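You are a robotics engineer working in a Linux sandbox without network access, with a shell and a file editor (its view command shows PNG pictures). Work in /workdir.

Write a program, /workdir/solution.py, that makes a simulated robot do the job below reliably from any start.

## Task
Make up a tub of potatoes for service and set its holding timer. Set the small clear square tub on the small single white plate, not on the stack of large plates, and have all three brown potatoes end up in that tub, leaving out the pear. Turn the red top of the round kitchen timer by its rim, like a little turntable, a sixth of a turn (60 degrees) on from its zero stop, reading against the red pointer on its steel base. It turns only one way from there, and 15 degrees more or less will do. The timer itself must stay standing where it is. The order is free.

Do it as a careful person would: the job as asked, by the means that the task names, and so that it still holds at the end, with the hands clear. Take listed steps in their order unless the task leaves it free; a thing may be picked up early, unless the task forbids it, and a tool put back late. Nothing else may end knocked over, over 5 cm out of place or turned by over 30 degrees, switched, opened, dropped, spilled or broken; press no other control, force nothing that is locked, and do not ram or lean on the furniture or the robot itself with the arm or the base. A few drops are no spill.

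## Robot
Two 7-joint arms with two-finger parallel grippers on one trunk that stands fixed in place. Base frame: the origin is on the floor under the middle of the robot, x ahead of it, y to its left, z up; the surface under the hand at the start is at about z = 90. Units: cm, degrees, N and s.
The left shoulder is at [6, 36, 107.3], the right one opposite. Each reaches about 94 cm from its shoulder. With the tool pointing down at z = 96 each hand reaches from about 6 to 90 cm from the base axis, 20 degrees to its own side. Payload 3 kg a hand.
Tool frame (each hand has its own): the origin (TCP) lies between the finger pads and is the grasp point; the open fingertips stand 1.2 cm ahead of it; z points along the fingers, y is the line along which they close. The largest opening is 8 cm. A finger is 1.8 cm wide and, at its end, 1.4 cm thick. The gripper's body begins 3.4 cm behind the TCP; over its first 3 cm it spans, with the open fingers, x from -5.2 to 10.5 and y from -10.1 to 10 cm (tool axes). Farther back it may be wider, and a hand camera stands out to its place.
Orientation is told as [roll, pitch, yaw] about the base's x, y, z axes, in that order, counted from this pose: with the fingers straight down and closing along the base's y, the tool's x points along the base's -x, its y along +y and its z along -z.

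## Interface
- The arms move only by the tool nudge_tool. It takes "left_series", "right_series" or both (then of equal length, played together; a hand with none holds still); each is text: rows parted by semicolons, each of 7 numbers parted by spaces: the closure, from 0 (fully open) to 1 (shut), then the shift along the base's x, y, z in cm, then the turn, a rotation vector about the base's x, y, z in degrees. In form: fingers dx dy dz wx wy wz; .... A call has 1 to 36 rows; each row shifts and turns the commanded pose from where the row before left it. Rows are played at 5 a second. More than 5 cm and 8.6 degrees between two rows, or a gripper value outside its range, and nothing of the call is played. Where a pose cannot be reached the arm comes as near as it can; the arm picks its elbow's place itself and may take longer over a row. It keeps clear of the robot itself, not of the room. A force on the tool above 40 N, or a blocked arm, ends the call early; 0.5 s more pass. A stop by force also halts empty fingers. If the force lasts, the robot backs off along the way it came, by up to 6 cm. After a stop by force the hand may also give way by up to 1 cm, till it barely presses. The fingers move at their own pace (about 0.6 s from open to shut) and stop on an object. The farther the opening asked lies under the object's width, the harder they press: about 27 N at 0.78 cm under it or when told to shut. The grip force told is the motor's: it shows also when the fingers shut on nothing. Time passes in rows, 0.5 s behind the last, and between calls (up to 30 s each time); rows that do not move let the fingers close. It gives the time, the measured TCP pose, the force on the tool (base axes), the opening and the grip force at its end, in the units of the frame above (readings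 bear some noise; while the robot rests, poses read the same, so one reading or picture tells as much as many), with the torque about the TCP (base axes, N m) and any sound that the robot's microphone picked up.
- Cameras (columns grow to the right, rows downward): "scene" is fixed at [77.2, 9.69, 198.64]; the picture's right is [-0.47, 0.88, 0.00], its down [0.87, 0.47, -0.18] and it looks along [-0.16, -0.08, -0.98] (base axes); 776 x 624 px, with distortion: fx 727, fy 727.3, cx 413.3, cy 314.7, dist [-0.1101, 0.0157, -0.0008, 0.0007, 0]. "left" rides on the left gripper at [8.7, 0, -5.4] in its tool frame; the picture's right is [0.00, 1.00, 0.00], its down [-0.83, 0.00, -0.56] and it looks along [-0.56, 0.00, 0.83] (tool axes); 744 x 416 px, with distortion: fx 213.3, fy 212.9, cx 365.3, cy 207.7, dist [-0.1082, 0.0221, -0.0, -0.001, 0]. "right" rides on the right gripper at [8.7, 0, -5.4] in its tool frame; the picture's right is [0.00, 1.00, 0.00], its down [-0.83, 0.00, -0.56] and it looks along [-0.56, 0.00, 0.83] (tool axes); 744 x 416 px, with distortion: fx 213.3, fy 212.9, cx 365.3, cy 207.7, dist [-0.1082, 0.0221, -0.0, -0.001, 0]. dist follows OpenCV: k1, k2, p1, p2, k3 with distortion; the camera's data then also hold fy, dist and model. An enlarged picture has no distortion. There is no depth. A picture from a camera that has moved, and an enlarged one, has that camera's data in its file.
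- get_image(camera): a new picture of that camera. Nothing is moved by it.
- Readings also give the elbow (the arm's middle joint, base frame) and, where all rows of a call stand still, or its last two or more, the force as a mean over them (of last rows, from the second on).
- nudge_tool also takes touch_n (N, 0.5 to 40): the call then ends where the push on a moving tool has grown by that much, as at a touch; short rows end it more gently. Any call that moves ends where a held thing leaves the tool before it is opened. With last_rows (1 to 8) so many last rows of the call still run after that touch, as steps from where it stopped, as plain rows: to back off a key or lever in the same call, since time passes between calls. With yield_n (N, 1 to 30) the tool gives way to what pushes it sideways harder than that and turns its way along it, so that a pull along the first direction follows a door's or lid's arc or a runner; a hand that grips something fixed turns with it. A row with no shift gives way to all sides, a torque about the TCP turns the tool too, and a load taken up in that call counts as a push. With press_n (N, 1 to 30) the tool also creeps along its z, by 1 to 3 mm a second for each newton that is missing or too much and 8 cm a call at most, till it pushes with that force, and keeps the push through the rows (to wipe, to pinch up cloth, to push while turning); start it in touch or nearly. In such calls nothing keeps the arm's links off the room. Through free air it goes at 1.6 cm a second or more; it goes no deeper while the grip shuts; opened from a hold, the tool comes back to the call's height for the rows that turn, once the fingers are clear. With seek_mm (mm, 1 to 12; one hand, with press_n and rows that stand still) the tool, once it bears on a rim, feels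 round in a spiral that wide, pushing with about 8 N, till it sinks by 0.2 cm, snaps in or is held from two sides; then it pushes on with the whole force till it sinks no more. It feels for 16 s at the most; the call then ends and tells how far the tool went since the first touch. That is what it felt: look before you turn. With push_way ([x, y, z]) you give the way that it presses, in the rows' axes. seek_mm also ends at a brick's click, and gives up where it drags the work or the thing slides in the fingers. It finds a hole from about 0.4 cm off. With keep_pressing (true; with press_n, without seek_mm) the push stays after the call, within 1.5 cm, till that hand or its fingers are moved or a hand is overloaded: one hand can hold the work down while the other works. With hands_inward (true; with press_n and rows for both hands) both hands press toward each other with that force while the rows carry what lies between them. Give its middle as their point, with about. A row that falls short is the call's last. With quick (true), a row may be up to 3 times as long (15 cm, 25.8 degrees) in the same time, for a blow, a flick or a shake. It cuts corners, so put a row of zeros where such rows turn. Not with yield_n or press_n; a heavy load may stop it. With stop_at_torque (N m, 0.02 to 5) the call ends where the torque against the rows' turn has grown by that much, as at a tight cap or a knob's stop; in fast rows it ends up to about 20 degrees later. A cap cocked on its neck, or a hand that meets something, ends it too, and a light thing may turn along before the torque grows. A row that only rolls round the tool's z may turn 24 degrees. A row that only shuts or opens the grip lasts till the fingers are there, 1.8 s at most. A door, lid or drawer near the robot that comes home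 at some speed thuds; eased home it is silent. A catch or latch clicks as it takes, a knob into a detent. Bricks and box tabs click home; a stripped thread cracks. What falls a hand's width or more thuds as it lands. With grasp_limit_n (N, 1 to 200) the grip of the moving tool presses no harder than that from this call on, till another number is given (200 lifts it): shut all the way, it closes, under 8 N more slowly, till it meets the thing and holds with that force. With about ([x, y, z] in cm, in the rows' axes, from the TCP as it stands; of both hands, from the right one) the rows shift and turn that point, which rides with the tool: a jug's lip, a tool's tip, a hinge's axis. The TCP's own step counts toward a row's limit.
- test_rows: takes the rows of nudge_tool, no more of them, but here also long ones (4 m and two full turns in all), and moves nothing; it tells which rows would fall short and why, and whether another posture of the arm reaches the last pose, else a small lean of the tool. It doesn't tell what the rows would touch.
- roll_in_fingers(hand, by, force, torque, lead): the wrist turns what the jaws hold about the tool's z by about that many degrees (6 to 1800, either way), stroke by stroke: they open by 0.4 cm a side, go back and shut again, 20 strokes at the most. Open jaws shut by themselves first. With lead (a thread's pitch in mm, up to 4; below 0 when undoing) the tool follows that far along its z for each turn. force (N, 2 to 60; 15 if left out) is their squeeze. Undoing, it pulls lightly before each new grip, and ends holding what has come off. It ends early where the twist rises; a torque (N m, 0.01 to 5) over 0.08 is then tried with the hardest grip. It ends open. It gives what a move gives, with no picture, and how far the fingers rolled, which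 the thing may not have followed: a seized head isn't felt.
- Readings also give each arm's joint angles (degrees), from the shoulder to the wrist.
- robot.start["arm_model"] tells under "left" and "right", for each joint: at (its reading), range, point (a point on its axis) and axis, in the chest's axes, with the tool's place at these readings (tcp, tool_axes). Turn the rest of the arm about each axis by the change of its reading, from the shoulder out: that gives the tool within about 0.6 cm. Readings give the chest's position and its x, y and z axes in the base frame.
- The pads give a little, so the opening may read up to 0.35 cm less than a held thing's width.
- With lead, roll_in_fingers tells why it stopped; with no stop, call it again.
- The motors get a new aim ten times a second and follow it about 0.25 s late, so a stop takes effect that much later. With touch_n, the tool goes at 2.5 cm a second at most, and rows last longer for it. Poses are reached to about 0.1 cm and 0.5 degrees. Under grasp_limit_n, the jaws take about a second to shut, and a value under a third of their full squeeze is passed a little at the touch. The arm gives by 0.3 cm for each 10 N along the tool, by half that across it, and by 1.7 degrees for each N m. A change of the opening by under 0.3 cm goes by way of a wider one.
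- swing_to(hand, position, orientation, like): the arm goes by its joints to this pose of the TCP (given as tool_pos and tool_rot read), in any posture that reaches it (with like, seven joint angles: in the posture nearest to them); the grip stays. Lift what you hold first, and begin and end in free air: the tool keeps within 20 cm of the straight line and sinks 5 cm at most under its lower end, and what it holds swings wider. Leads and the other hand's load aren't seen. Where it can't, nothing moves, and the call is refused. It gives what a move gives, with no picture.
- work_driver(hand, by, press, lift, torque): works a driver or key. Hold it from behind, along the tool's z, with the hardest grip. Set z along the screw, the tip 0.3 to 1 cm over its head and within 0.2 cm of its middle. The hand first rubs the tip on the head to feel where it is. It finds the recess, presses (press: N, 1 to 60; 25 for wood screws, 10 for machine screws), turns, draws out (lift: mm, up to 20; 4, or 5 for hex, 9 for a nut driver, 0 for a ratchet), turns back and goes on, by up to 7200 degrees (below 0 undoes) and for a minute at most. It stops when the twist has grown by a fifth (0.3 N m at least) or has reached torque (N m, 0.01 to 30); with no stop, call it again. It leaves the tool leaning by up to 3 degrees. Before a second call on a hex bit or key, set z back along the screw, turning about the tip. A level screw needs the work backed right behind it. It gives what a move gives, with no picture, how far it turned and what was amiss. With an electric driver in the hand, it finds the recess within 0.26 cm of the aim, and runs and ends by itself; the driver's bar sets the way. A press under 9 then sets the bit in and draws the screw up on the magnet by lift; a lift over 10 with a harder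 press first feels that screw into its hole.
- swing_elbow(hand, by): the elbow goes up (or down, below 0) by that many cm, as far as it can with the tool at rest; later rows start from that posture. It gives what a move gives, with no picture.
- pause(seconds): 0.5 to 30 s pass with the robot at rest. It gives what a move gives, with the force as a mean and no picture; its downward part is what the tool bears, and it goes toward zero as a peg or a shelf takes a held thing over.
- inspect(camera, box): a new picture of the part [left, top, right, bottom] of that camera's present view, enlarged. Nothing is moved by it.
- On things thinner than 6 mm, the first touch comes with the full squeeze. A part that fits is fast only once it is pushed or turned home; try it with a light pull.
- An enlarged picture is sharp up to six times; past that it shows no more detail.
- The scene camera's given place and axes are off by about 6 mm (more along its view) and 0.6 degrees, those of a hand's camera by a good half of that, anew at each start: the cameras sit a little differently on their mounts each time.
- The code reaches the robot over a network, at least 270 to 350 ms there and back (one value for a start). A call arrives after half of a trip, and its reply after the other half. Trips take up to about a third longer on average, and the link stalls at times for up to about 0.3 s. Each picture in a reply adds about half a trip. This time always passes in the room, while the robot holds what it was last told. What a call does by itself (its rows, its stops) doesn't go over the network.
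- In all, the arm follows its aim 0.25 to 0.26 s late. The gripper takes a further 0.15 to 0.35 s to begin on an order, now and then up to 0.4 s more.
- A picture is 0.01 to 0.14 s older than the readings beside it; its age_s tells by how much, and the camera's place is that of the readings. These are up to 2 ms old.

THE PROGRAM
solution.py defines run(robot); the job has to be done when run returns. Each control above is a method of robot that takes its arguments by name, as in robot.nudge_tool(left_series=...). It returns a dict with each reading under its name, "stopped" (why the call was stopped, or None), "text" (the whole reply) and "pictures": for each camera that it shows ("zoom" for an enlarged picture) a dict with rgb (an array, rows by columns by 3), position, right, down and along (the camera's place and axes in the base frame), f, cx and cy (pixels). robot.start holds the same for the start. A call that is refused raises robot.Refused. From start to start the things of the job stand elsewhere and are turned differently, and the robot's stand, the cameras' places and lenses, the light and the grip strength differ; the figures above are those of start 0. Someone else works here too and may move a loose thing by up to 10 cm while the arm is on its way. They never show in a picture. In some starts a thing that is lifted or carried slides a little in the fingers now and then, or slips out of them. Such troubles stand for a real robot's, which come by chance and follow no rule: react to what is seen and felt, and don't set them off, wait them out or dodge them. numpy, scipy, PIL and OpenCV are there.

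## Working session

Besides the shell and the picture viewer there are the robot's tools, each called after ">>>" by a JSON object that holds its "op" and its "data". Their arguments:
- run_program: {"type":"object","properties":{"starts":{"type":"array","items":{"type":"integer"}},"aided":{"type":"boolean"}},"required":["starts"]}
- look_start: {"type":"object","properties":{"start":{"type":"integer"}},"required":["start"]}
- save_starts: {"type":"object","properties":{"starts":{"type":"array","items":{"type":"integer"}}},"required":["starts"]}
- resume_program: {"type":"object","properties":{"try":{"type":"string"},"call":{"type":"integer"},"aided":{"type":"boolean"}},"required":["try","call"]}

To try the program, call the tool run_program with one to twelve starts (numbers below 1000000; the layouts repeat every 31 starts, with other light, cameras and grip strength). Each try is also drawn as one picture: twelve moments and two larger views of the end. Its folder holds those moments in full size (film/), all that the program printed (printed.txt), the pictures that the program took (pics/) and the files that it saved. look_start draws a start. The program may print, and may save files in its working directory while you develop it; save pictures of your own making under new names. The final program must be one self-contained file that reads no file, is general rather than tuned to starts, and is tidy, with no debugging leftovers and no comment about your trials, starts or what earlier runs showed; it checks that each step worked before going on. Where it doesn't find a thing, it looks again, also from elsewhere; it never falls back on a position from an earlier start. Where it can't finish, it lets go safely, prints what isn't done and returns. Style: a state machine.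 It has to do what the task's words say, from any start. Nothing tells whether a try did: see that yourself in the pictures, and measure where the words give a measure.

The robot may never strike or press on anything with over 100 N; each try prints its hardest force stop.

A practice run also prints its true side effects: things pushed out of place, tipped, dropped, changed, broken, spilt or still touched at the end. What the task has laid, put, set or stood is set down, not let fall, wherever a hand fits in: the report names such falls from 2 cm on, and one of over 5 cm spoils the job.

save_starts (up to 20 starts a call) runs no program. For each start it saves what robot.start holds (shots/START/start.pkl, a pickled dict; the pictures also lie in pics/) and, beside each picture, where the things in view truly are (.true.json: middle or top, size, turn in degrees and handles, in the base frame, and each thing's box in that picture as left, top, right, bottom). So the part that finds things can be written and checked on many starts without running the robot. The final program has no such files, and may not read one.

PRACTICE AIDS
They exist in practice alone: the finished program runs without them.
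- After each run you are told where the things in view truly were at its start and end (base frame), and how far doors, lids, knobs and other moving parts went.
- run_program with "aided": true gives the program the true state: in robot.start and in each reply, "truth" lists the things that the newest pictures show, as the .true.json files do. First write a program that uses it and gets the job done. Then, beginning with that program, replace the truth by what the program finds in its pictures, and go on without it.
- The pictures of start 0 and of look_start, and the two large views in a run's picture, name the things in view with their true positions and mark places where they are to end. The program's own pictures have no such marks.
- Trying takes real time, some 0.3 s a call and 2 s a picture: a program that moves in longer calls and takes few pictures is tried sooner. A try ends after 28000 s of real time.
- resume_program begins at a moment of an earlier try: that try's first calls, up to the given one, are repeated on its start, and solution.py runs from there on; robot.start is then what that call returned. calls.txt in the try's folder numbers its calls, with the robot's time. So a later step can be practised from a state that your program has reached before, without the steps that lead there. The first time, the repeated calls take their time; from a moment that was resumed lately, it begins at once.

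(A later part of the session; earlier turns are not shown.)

>>> {"op": "run_program", "data": {"starts": [3361,3362,3363,3364,3365,3366,3367,3368,3369,3370]}}

```text
start 3361: the program ran to its end; ended at 401 s after 177 calls; force stops 0; side effects: none; picture: runs/026_start3361/film.png
truly, at the start (base frame, cm): clear tub middle [65.5, -4.1, 95.0], turned -89.0 degrees; side plate middle [64.0, -26.0, 91.0], turned 180.0 degrees; potato middle [74.0, 13.0, 92.6], turned 180.0 degrees; potato middle [60.0, 23.9, 92.6], turned 104.0 degrees; potato middle [72.0, 27.0, 92.6], turned 180.0 degrees; dial middle [57.5, 12.6, 94.8], turned to 0.0 degrees (shut 0.0, open 355.0); pear middle [60.0, 37.0, 94.9], turned 180.0 degrees; kitchen timer middle [57.5, 12.6, 91.7], turned -123.0 degrees
truly, at the end (base frame, cm): clear tub middle [64.1, -25.9, 96.2], turned -91.0 degrees; side plate middle [63.9, -26.2, 91.0], turned -178.0 degrees; potato middle [65.7, -28.3, 94.2], turned -139.0 degrees; potato middle [65.0, -26.3, 98.7], turned -135.0 degrees; potato middle [62.5, -23.2, 94.5], turned -146.0 degrees; dial middle [57.5, 12.5, 94.8], turned to 60.4 degrees (shut 0.0, open 355.0); kitchen timer middle [57.5, 12.5, 91.7], turned -126.0 degrees; pear middle [60.0, 37.0, 94.9], turned 180.0 degrees; washing up bowl middle [95.6, -19.1, 97.5], turned -91.0 degrees
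truly, parts that move: dial turns from 0 (shut) to 355 (open) degrees: 0 at the start, 0 to 62.5 on the way, 60.4 at the end; left clean ware counter sliding door slides from 0 (shut) to 590 (open) mm: 0 at the start, 0 to 0 on the way, 0 at the end
Setback: the hand met something on its way down
The timer reads 0.2 degrees.
The timer reads 61.2 degrees.
All done.

start 3362: the program ran to its end; ended at 398 s after 172 calls; force stops 0; side effects: none; picture: runs/026_start3362/film.png
truly, at the start (base frame, cm): clear tub middle [65.6, -0.4, 95.0], turned 91.0 degrees; side plate middle [69.0, -21.0, 91.0], turned 180.0 degrees; potato middle [76.5, 18.8, 92.6], turned 51.0 degrees; potato middle [64.1, 29.5, 92.6], turned 138.0 degrees; potato middle [77.0, 32.0, 92.6], turned 180.0 degrees; dial middle [60.0, 17.6, 94.8], turned to 0.0 degrees (shut 0.0, open 355.0); pear middle [65.0, 42.0, 94.9], turned 180.0 degrees
truly, at the end (base frame, cm): clear tub middle [68.9, -21.2, 96.2], turned 91.0 degrees; side plate middle [69.0, -21.0, 91.0], turned -180.0 degrees; potato middle [67.1, -23.5, 94.2], turned -38.0 degrees; potato middle [70.5, -18.6, 94.5], turned 153.0 degrees; potato middle [68.6, -21.8, 98.8], turned 140.0 degrees; dial middle [59.8, 17.6, 94.8], turned to 58.5 degrees (shut 0.0, open 355.0); kitchen timer middle [59.8, 17.6, 91.7], turned 126.0 degrees; pear middle [65.0, 42.0, 94.9], turned 180.0 degrees; drying cloth middle [73.9, -48.1, 90.3]
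truly, parts that move: dial turns from 0 (shut) to 355 (open) degrees: 0 at the start, 0 to 60.8 on the way, 58.5 at the end; left clean ware counter sliding door slides from 0 (shut) to 590 (open) mm: 0 at the start, 0 to 0 on the way, 0 at the end
The timer reads 0.2 degrees.
The timer reads 59.8 degrees.
All done.

start 3363: the program ran to its end; ended at 392 s after 167 calls; force stops 0; side effects: none; picture: runs/026_start3363/film.png
truly, at the start (base frame, cm): clear tub middle [67.5, -3.1, 95.0], turned -85.0 degrees; side plate middle [69.0, -26.0, 91.0], turned 180.0 degrees; potato middle [75.4, 13.9, 92.6], turned -92.0 degrees; potato middle [62.3, 25.1, 92.6], turned 168.0 degrees; potato middle [76.3, 29.3, 92.6], turned 18.0 degrees; dial middle [62.7, 15.0, 94.8], turned to 0.0 degrees (shut 0.0, open 355.0); pear middle [65.0, 37.0, 94.9], turned 180.0 degrees; kitchen timer middle [62.7, 15.0, 91.7], turned 178.0 degrees
truly, at the end (base frame, cm): clear tub middle [69.3, -26.1, 96.2], turned -88.0 degrees; side plate middle [69.0, -26.0, 91.0], turned -178.0 degrees; potato middle [67.8, -28.5, 94.2], turned 148.0 degrees; potato middle [69.3, -26.6, 98.6], turned 148.0 degrees; potato middle [70.9, -23.0, 94.3], turned -33.0 degrees; dial middle [62.5, 15.0, 94.8], turned to 57.3 degrees (shut 0.0, open 355.0); kitchen timer middle [62.5, 15.0, 91.7], turned 171.0 degrees; pear middle [65.0, 37.0, 94.9], turned 180.0 degrees
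truly, parts that move: dial turns from 0 (shut) to 355 (open) degrees: 0 at the start, 0 to 59.8 on the way, 57.3 at the end; left clean ware counter sliding door slides from 0 (shut) to 590 (open) mm: 0 at the start, 0 to 0 on the way, 0 at the end
The timer reads 0.0 degrees.
The timer reads 58.2 degrees.
All done.

start 3364: the program ran to its end; ended at 421 s after 176 calls; force stops 0; side effects: none; picture: runs/026_start3364/film.png
truly, at the start (base frame, cm): clear tub middle [76.0, -7.0, 95.0], turned 180.0 degrees; side plate middle [74.0, -26.0, 91.0], turned 180.0 degrees; potato middle [76.5, 16.2, 92.6], turned -10.0 degrees; potato middle [68.0, 25.0, 92.6], turned 180.0 degrees; potato middle [82.0, 27.0, 92.6], turned 180.0 degrees; dial middle [71.7, 6.5, 94.8], turned to 0.0 degrees (shut 0.0, open 355.0); pear middle [70.0, 37.0, 94.9], turned 180.0 degrees; kitchen timer middle [71.7, 6.5, 91.7], turned 110.0 degrees
truly, at the end (base frame, cm): clear tub middle [73.7, -26.8, 96.2], turned 176.0 degrees; side plate middle [73.9, -26.2, 91.0], turned 179.0 degrees; potato middle [77.4, -25.2, 94.9], turned -69.0 degrees; potato middle [71.1, -24.0, 98.6], turned -136.0 degrees; potato middle [72.4, -27.9, 94.4], turned 114.0 degrees; dial middle [71.6, 6.4, 94.8], turned to 62.0 degrees (shut 0.0, open 355.0); pear middle [70.0, 37.0, 94.9], turned 180.0 degrees; kitchen timer middle [71.6, 6.4, 91.7], turned 108.0 degrees
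truly, parts that move: dial turns from 0 (shut) to 355 (open) degrees: 0 at the start, 0 to 64.2 on the way, 62 at the end; left clean ware counter sliding door slides from 0 (shut) to 590 (open) mm: 0 at the start, 0 to 0 on the way, 0 at the end
The timer reads 0.0 degrees.
The timer reads 63.0 degrees.
All done.

start 3365: the program ran to its end; ended at 381 s after 162 calls; force stops 0; side effects: none; picture: runs/026_start3365/film.png
truly, at the start (base frame, cm): clear tub middle [71.0, -2.0, 95.0], turned 180.0 degrees; side plate middle [69.0, -21.0, 91.0], turned 180.0 degrees; potato middle [75.2, 22.1, 92.6], turned -5.0 degrees; potato middle [62.3, 28.9, 92.6], turned -101.0 degrees; potato middle [77.0, 32.0, 92.6], turned 180.0 degrees; dial middle [66.1, 11.6, 94.8], turned to 0.0 degrees (shut 0.0, open 355.0); pear middle [65.0, 42.0, 94.9], turned 180.0 degrees; kitchen timer middle [66.1, 11.6, 91.7], turned -163.0 degrees
truly, at the end (base frame, cm): clear tub middle [68.9, -21.3, 96.2], turned 176.0 degrees; side plate middle [69.0, -21.1, 91.0], turned -179.0 degrees; potato middle [71.7, -19.0, 94.7], turned -44.0 degrees; potato middle [67.0, -22.7, 94.2], turned 140.0 degrees; potato middle [68.9, -22.0, 99.1], turned 125.0 degrees; dial middle [66.1, 11.4, 94.8], turned to 56.9 degrees (shut 0.0, open 355.0); kitchen timer middle [66.1, 11.4, 91.7], turned -169.0 degrees; pear middle [65.0, 42.0, 94.9], turned 180.0 degrees; drying cloth middle [73.9, -48.1, 90.3]
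truly, parts that move: dial turns from 0 (shut) to 355 (open) degrees: 0 at the start, 0 to 58.9 on the way, 56.9 at the end; left clean ware counter sliding door slides from 0 (shut) to 590 (open) mm: 0 at the start, 0 to 0 on the way, 0 at the end
The timer reads 0.2 degrees.
The timer reads 58.0 degrees.
All done.

start 3366: the program ran to its end; ended at 396 s after 164 calls; force stops 0; side effects: none; picture: runs/026_start3366/film.png
truly, at the start (base frame, cm): clear tub middle [67.9, 0.5, 95.0], turned -99.0 degrees; side plate middle [74.0, -21.0, 91.0], turned 180.0 degrees; potato middle [80.7, 22.0, 92.6], turned -169.0 degrees; potato middle [66.8, 28.6, 92.6], turned -120.0 degrees; potato middle [82.0, 32.0, 92.6], turned 180.0 degrees; dial middle [70.2, 17.2, 94.8], turned to 0.0 degrees (shut 0.0, open 355.0); pear middle [70.0, 42.0, 94.9], turned 180.0 degrees
truly, at the end (base frame, cm): clear tub middle [74.1, -20.9, 96.2], turned -92.0 degrees; side plate middle [74.1, -21.1, 91.0], turned 179.0 degrees; potato middle [76.2, -23.9, 95.2], turned -132.0 degrees; potato middle [73.5, -18.4, 94.2], turned -139.0 degrees; potato middle [72.9, -21.4, 99.4], turned -146.0 degrees; dial middle [70.2, 17.0, 94.8], turned to 59.8 degrees (shut 0.0, open 355.0); kitchen timer middle [70.2, 17.0, 91.7], turned -164.0 degrees; pear middle [70.0, 42.0, 94.9], turned 180.0 degrees
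truly, parts that move: dial turns from 0 (shut) to 355 (open) degrees: 0 at the start, 0 to 62 on the way, 59.8 at the end; left clean ware counter sliding door slides from 0 (shut) to 590 (open) mm: 0 at the start, 0 to 0 on the way, 0 at the end
The timer reads 0.5 degrees.
The timer reads 61.0 degrees.
All done.

start 3367: the program ran to its end; ended at 396 s after 164 calls; force stops 0; side effects: none; picture: runs/026_start3367/film.png
truly, at the start (base frame, cm): clear tub middle [65.1, -0.1, 95.0], turned -174.0 degrees; side plate middle [69.0, -21.0, 91.0], turned 180.0 degrees; potato middle [76.8, 17.2, 92.6], turned -95.0 degrees; potato middle [61.2, 29.3, 92.6], turned -135.0 degrees; potato middle [77.0, 32.0, 92.6], turned 180.0 degrees; dial middle [66.6, 17.1, 94.8], turned to 0.0 degrees (shut 0.0, open 355.0); pear middle [65.0, 42.0, 94.9], turned 180.0 degrees
truly, at the end (base frame, cm): clear tub middle [68.8, -21.6, 96.2], turned 176.0 degrees; side plate middle [68.9, -21.1, 91.0], turned -180.0 degrees; potato middle [68.2, -21.4, 99.2], turned 131.0 degrees; potato middle [71.0, -19.5, 94.8], turned 142.0 degrees; potato middle [66.2, -23.3, 94.4], turned 128.0 degrees; dial middle [66.6, 16.9, 94.8], turned to 59.6 degrees (shut 0.0, open 355.0); kitchen timer middle [66.6, 16.9, 91.7], turned -165.0 degrees; pear middle [65.0, 42.0, 94.9], turned 180.0 degrees; drying cloth middle [73.9, -48.1, 90.3]
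truly, parts that move: dial turns from 0 (shut) to 355 (open) degrees: 0 at the start, 0 to 62.1 on the way, 59.6 at the end; left clean ware counter sliding door slides from 0 (shut) to 590 (open) mm: 0 at the start, 0 to 0 on the way, 0 at the end
The timer reads -0.2 degrees.
The timer reads 60.5 degrees.
All done.

start 3368: the program ran to its end; ended at 409 s after 172 calls; force stops 0; side effects: none; picture: runs/026_start3368/film.png
truly, at the start (base frame, cm): clear tub middle [70.8, -2.5, 95.0], turned 0.0 degrees; side plate middle [65.1, -24.1, 91.0], turned 172.0 degrees; potato middle [76.4, 16.1, 92.6], turned -19.0 degrees; potato middle [63.0, 25.0, 92.6], turned -180.0 degrees; potato middle [75.4, 27.3, 92.6], turned -22.0 degrees; dial middle [63.7, 14.9, 94.8], turned to 0.0 degrees (shut 0.0, open 355.0); pear middle [65.0, 37.0, 94.9], turned 180.0 degrees; kitchen timer middle [63.7, 14.9, 91.7], turned 114.0 degrees
truly, at the end (base frame, cm): clear tub middle [65.0, -24.3, 96.2], turned -2.0 degrees; side plate middle [65.1, -24.0, 91.0], turned 171.0 degrees; potato middle [63.2, -25.8, 94.2], turned -46.0 degrees; potato middle [64.7, -24.9, 98.8], turned 145.0 degrees; potato middle [67.6, -21.7, 94.5], turned -33.0 degrees; dial middle [63.7, 14.9, 94.8], turned to 63.4 degrees (shut 0.0, open 355.0); kitchen timer middle [63.7, 14.9, 91.7], turned 114.0 degrees; pear middle [65.0, 37.0, 94.9], turned 180.0 degrees
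truly, parts that move: dial turns from 0 (shut) to 355 (open) degrees: 0 at the start, 0 to 65.7 on the way, 63.4 at the end; left clean ware counter sliding door slides from 0 (shut) to 590 (open) mm: 0 at the start, 0 to 0 on the way, 0 at the end
The timer reads 0.2 degrees.
The timer reads 64.8 degrees.
All done.

start 3369: the program ran to its end; ended at 378 s after 157 calls; force stops 0; side effects: none; picture: runs/026_start3369/film.png
truly, at the start (base frame, cm): clear tub middle [71.0, -7.0, 95.0], turned -180.0 degrees; side plate middle [69.0, -26.0, 91.0], turned -180.0 degrees; potato middle [75.5, 11.5, 92.6], turned -99.0 degrees; potato middle [59.8, 24.1, 92.6], turned -139.0 degrees; potato middle [77.0, 27.0, 92.6], turned -180.0 degrees; dial middle [56.5, 6.9, 94.8], turned to 0.0 degrees (shut 0.0, open 355.0); pear middle [65.0, 37.0, 94.9], turned 180.0 degrees; kitchen timer middle [56.5, 6.9, 91.7], turned -81.0 degrees
truly, at the end (base frame, cm): clear tub middle [69.0, -25.9, 96.2], turned 179.0 degrees; side plate middle [69.1, -26.0, 91.0], turned 179.0 degrees; potato middle [71.0, -27.6, 94.2], turned -129.0 degrees; potato middle [66.6, -24.0, 94.6], turned -128.0 degrees; potato middle [69.3, -26.3, 99.2], turned -135.0 degrees; dial middle [56.6, 6.8, 94.8], turned to 61.8 degrees (shut 0.0, open 355.0); pear middle [65.0, 37.0, 94.9], turned 180.0 degrees; kitchen timer middle [56.6, 6.8, 91.7], turned -84.0 degrees
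truly, parts that move: dial turns from 0 (shut) to 355 (open) degrees: 0 at the start, 0 to 64 on the way, 61.8 at the end; left clean ware counter sliding door slides from 0 (shut) to 590 (open) mm: 0 at the start, 0 to 0 on the way, 0 at the end
The timer reads 0.0 degrees.
The timer reads 62.5 degrees.
All done.

start 3370: the program ran to its end; ended at 411 s after 174 calls; force stops 0; side effects: none; picture: runs/026_start3370/film.png
truly, at the start (base frame, cm): clear tub middle [76.0, -12.0, 95.0], turned 180.0 degrees; side plate middle [74.0, -31.0, 91.0], turned 180.0 degrees; potato middle [80.6, 5.3, 92.6], turned -176.0 degrees; potato middle [68.0, 20.0, 92.6], turned 180.0 degrees; potato middle [82.0, 22.0, 92.6], turned 180.0 degrees; dial middle [70.4, 10.2, 94.8], turned to 0.0 degrees (shut 0.0, open 355.0); pear middle [70.0, 32.0, 94.9], turned 180.0 degrees; kitchen timer middle [70.4, 10.2, 91.7], turned 103.0 degrees
truly, at the end (base frame, cm): clear tub middle [73.8, -31.3, 96.2], turned 179.0 degrees; side plate middle [74.0, -31.1, 91.0], turned 180.0 degrees; potato middle [75.8, -29.4, 94.2], turned 151.0 degrees; potato middle [73.9, -31.1, 98.8], turned 139.0 degrees; potato middle [70.9, -33.4, 94.8], turned 136.0 degrees; dial middle [70.3, 10.1, 94.8], turned to 60.9 degrees (shut 0.0, open 355.0); pear middle [70.0, 32.0, 94.9], turned 180.0 degrees; kitchen timer middle [70.3, 10.1, 91.7], turned 101.0 degrees
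truly, parts that move: dial turns from 0 (shut) to 355 (open) degrees: 0 at the start, 0 to 63.4 on the way, 60.9 at the end; left clean ware counter sliding door slides from 0 (shut) to 590 (open) mm: 0 at the start, 0 to 0 on the way, 0 at the end
The timer reads 0.2 degrees.
The timer reads 62.0 degrees.
All done.
```

```bash
cd /workdir; ls runs/026_start3361 runs/026_start3361/pics | head -60 | tr '\n' ' '; sed -n 1,48p runs/026_start3361/calls.txt | tr '\n' ';'
```

```text
runs/026_start3361: calls.txt film film.png pics printed.txt solution.py  runs/026_start3361/pics: 000_left.json 000_left.png 000_right.json 000_right.png 000_scene.json 000_scene.png 003_left.json 003_left.png 004_right.json 004_right.png 010_right.json 010_right.png 023_left.json 023_left.png 024_right.json 024_right.png 028_right.json 028_right.png 038_right.json 038_right.png 047_right.json 047_right.png 051_left.json 051_left.png 052_right.json 052_right.png 057_left.json 057_left.png 070_left.json 070_left.png 071_right.json 071_right.png 077_right.json 077_right.png 082_right.json 082_right.png 091_right.json 091_right.png 095_left.json 095_left.png 096_right.json 096_right.png 101_left.json 101_left.png 113_left.json 113_left.png 114_right.json 114_right.png 119_right.json 119_right.png 124_right.json 1 2.5 s nudge_tool;2 4.5 s nudge_tool;3 4.8 s get_image;4 5.4 s get_image;5 11.0 s nudge_tool;6 13.8 s nudge_tool;7 14.9 s nudge_tool;8 15.2 s get_image;9 17.4 s nudge_tool;10 19.4 s nudge_tool;11 21.0 s nudge_tool;12 25.0 s nudge_tool;13 26.6 s nudge_tool;14 27.7 s nudge_tool;15 29.3 s nudge_tool;16 31.5 s nudge_tool;17 34.0 s nudge_tool;18 34.3 s get_image;19 34.9 s get_image;20 38.9 s nudge_tool;21 41.9 s nudge_tool;22 42.2 s get_image;23 44.5 s nudge_tool;24 46.1 s nudge_tool;25 47.8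 s nudge_tool;26 53.0 s nudge_tool;27 55.0 s nudge_tool;28 60.9 s nudge_tool;29 61.2 s get_image;30 65.6 s nudge_tool;31 67.6 s nudge_tool;32 69.5 s nudge_tool;33 70.9 s nudge_tool;34 72.5 s nudge_tool;35 74.4 s nudge_tool;36 74.7 s get_image;37 78.4 s nudge_tool;38 80.8 s nudge_tool;39 81.1 s get_image;40 81.8 s get_image;41 85.4 s nudge_tool;42 88.0 s nudge_tool;43 91.6 s nudge_tool;44 92.0 s get_image;45 98.1 s nudge_tool;46 100.3 s nudge_tool;47 103.4 s nudge_tool;48 105.8 s nudge_tool;
```

View /workdir/runs/026_start3361/film.png

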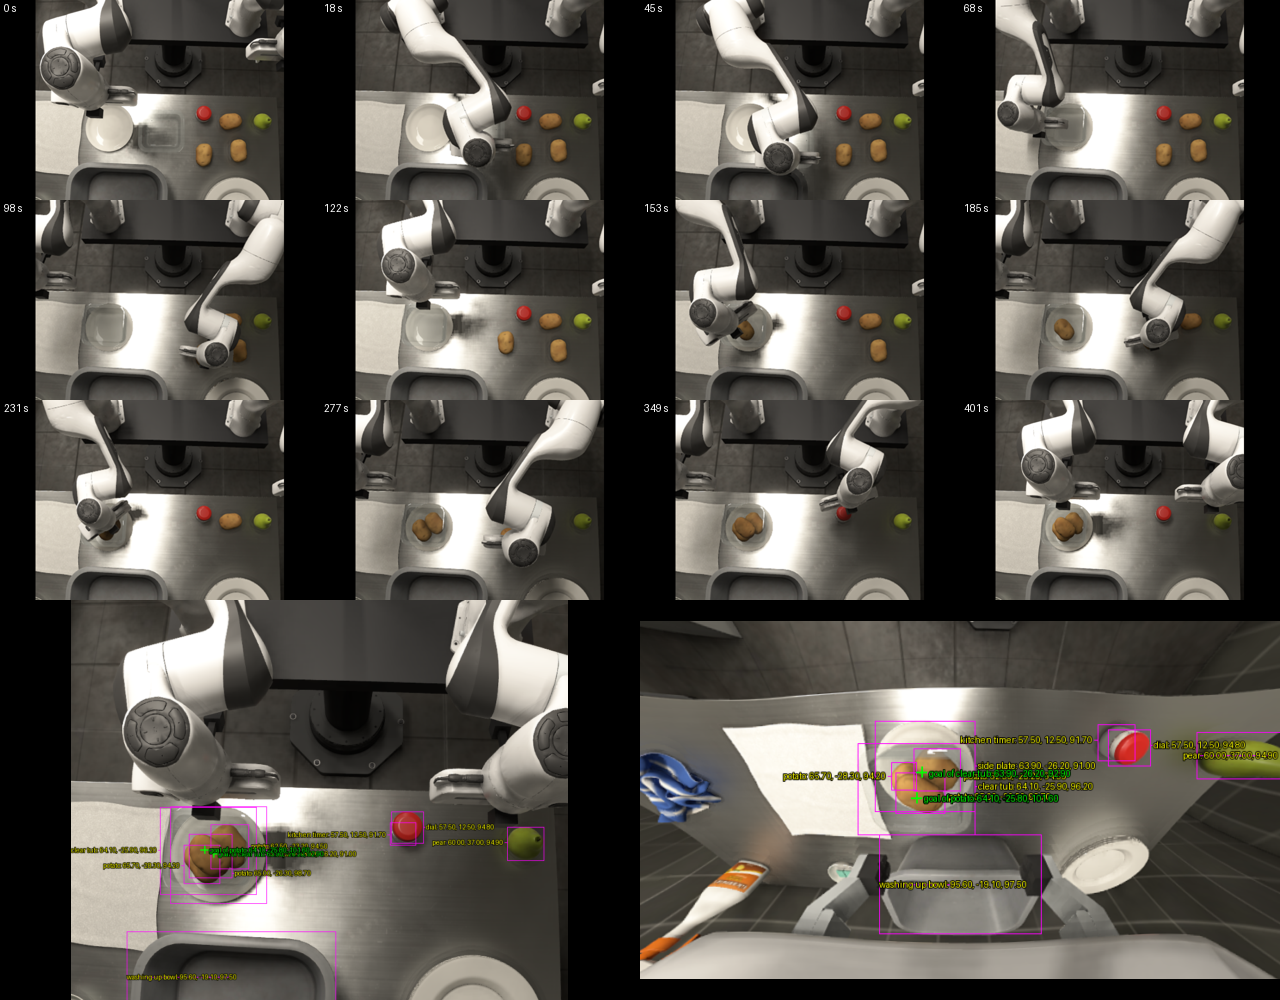

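```bash
cd /workdir; cmp solution.py dev/solution_v4h.py && echo same; ls runs/026_start3361; ls runs/026_start3361/pics | head -120; cat runs/026_start3361/printed.txt; cat runs/026_start3361/calls.txt | cut -c1-220 | head -60
```

```text
same
calls.txt
film
film.png
pics
printed.txt
solution.py
000_left.json
000_left.png
000_right.json
000_right.png
000_scene.json
000_scene.png
003_left.json
003_left.png
004_right.json
004_right.png
010_right.json
010_right.png
023_left.json
023_left.png
024_right.json
024_right.png
028_right.json
028_right.png
038_right.json
038_right.png
047_right.json
047_right.png
051_left.json
051_left.png
052_right.json
052_right.png
057_left.json
057_left.png
070_left.json
070_left.png
071_right.json
071_right.png
077_right.json
077_right.png
082_right.json
082_right.png
091_right.json
091_right.png
095_left.json
095_left.png
096_right.json
096_right.png
101_left.json
101_left.png
113_left.json
113_left.png
114_right.json
114_right.png
119_right.json
119_right.png
124_right.json
124_right.png
132_right.json
132_right.png
136_left.json
136_left.png
137_right.json
137_right.png
141_left.json
141_left.png
153_left.json
153_left.png
154_right.json
154_right.png
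159_right.json
159_right.png
163_right.json
163_right.png
171_right.json
171_right.png
175_left.json
175_left.png
176_right.json
176_right.png
180_left.json
180_left.png
181_zoom.json
181_zoom.png
186_left.json
186_left.png
187_zoom.json
187_zoom.png
191_left.json
191_left.png
192_zoom.json
192_zoom.png
196_left.json
196_left.png
207_left.json
207_left.png
209_zoom.json
209_zoom.png
213_left.json
213_left.png
214_right.json
214_right.png
Setback: the hand met something on its way down
The timer reads 0.2 degrees.
The timer reads 61.2 degrees.
All done.
1 2.5 s nudge_tool
2 4.5 s nudge_tool
3 4.8 s get_image
4 5.4 s get_image
5 11.0 s nudge_tool
6 13.8 s nudge_tool
7 14.9 s nudge_tool
8 15.2 s get_image
9 17.4 s nudge_tool
10 19.4 s nudge_tool
11 21.0 s nudge_tool
12 25.0 s nudge_tool
13 26.6 s nudge_tool
14 27.7 s nudge_tool
15 29.3 s nudge_tool
16 31.5 s nudge_tool
17 34.0 s nudge_tool
18 34.3 s get_image
19 34.9 s get_image
20 38.9 s nudge_tool
21 41.9 s nudge_tool
22 42.2 s get_image
23 44.5 s nudge_tool
24 46.1 s nudge_tool
25 47.8 s nudge_tool
26 53.0 s nudge_tool
27 55.0 s nudge_tool
28 60.9 s nudge_tool
29 61.2 s get_image
30 65.6 s nudge_tool
31 67.6 s nudge_tool
32 69.5 s nudge_tool
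33 70.9 s nudge_tool
34 72.5 s nudge_tool
35 74.4 s nudge_tool
36 74.7 s get_image
37 78.4 s nudge_tool
38 80.8 s nudge_tool
39 81.1 s get_image
40 81.8 s get_image
41 85.4 s nudge_tool
42 88.0 s nudge_tool
43 91.6 s nudge_tool
44 92.0 s get_image
45 98.1 s nudge_tool
46 100.3 s nudge_tool
47 103.4 s nudge_tool
48 105.8 s nudge_tool
49 107.8 s nudge_tool
50 109.6 s nudge_tool
51 111.4 s nudge_tool
52 114.0 s nudge_tool
53 116.5 s nudge_tool
54 116.8 s get_image
55 117.4 s get_image
56 121.4 s nudge_tool
57 124.7 s nudge_tool
58 128.3 s nudge_tool
59 128.6 s get_image
60 134.3 s nudge_tool
```

```bash
cd /workdir; wc -l src/*.py
```

```text
   43 src/a_head.py
   62 src/b_geom.py
  401 src/c_vision.py
  333 src/d_plan.py
  150 src/e_arm.py
  477 src/f_job.py
 1466 total
```

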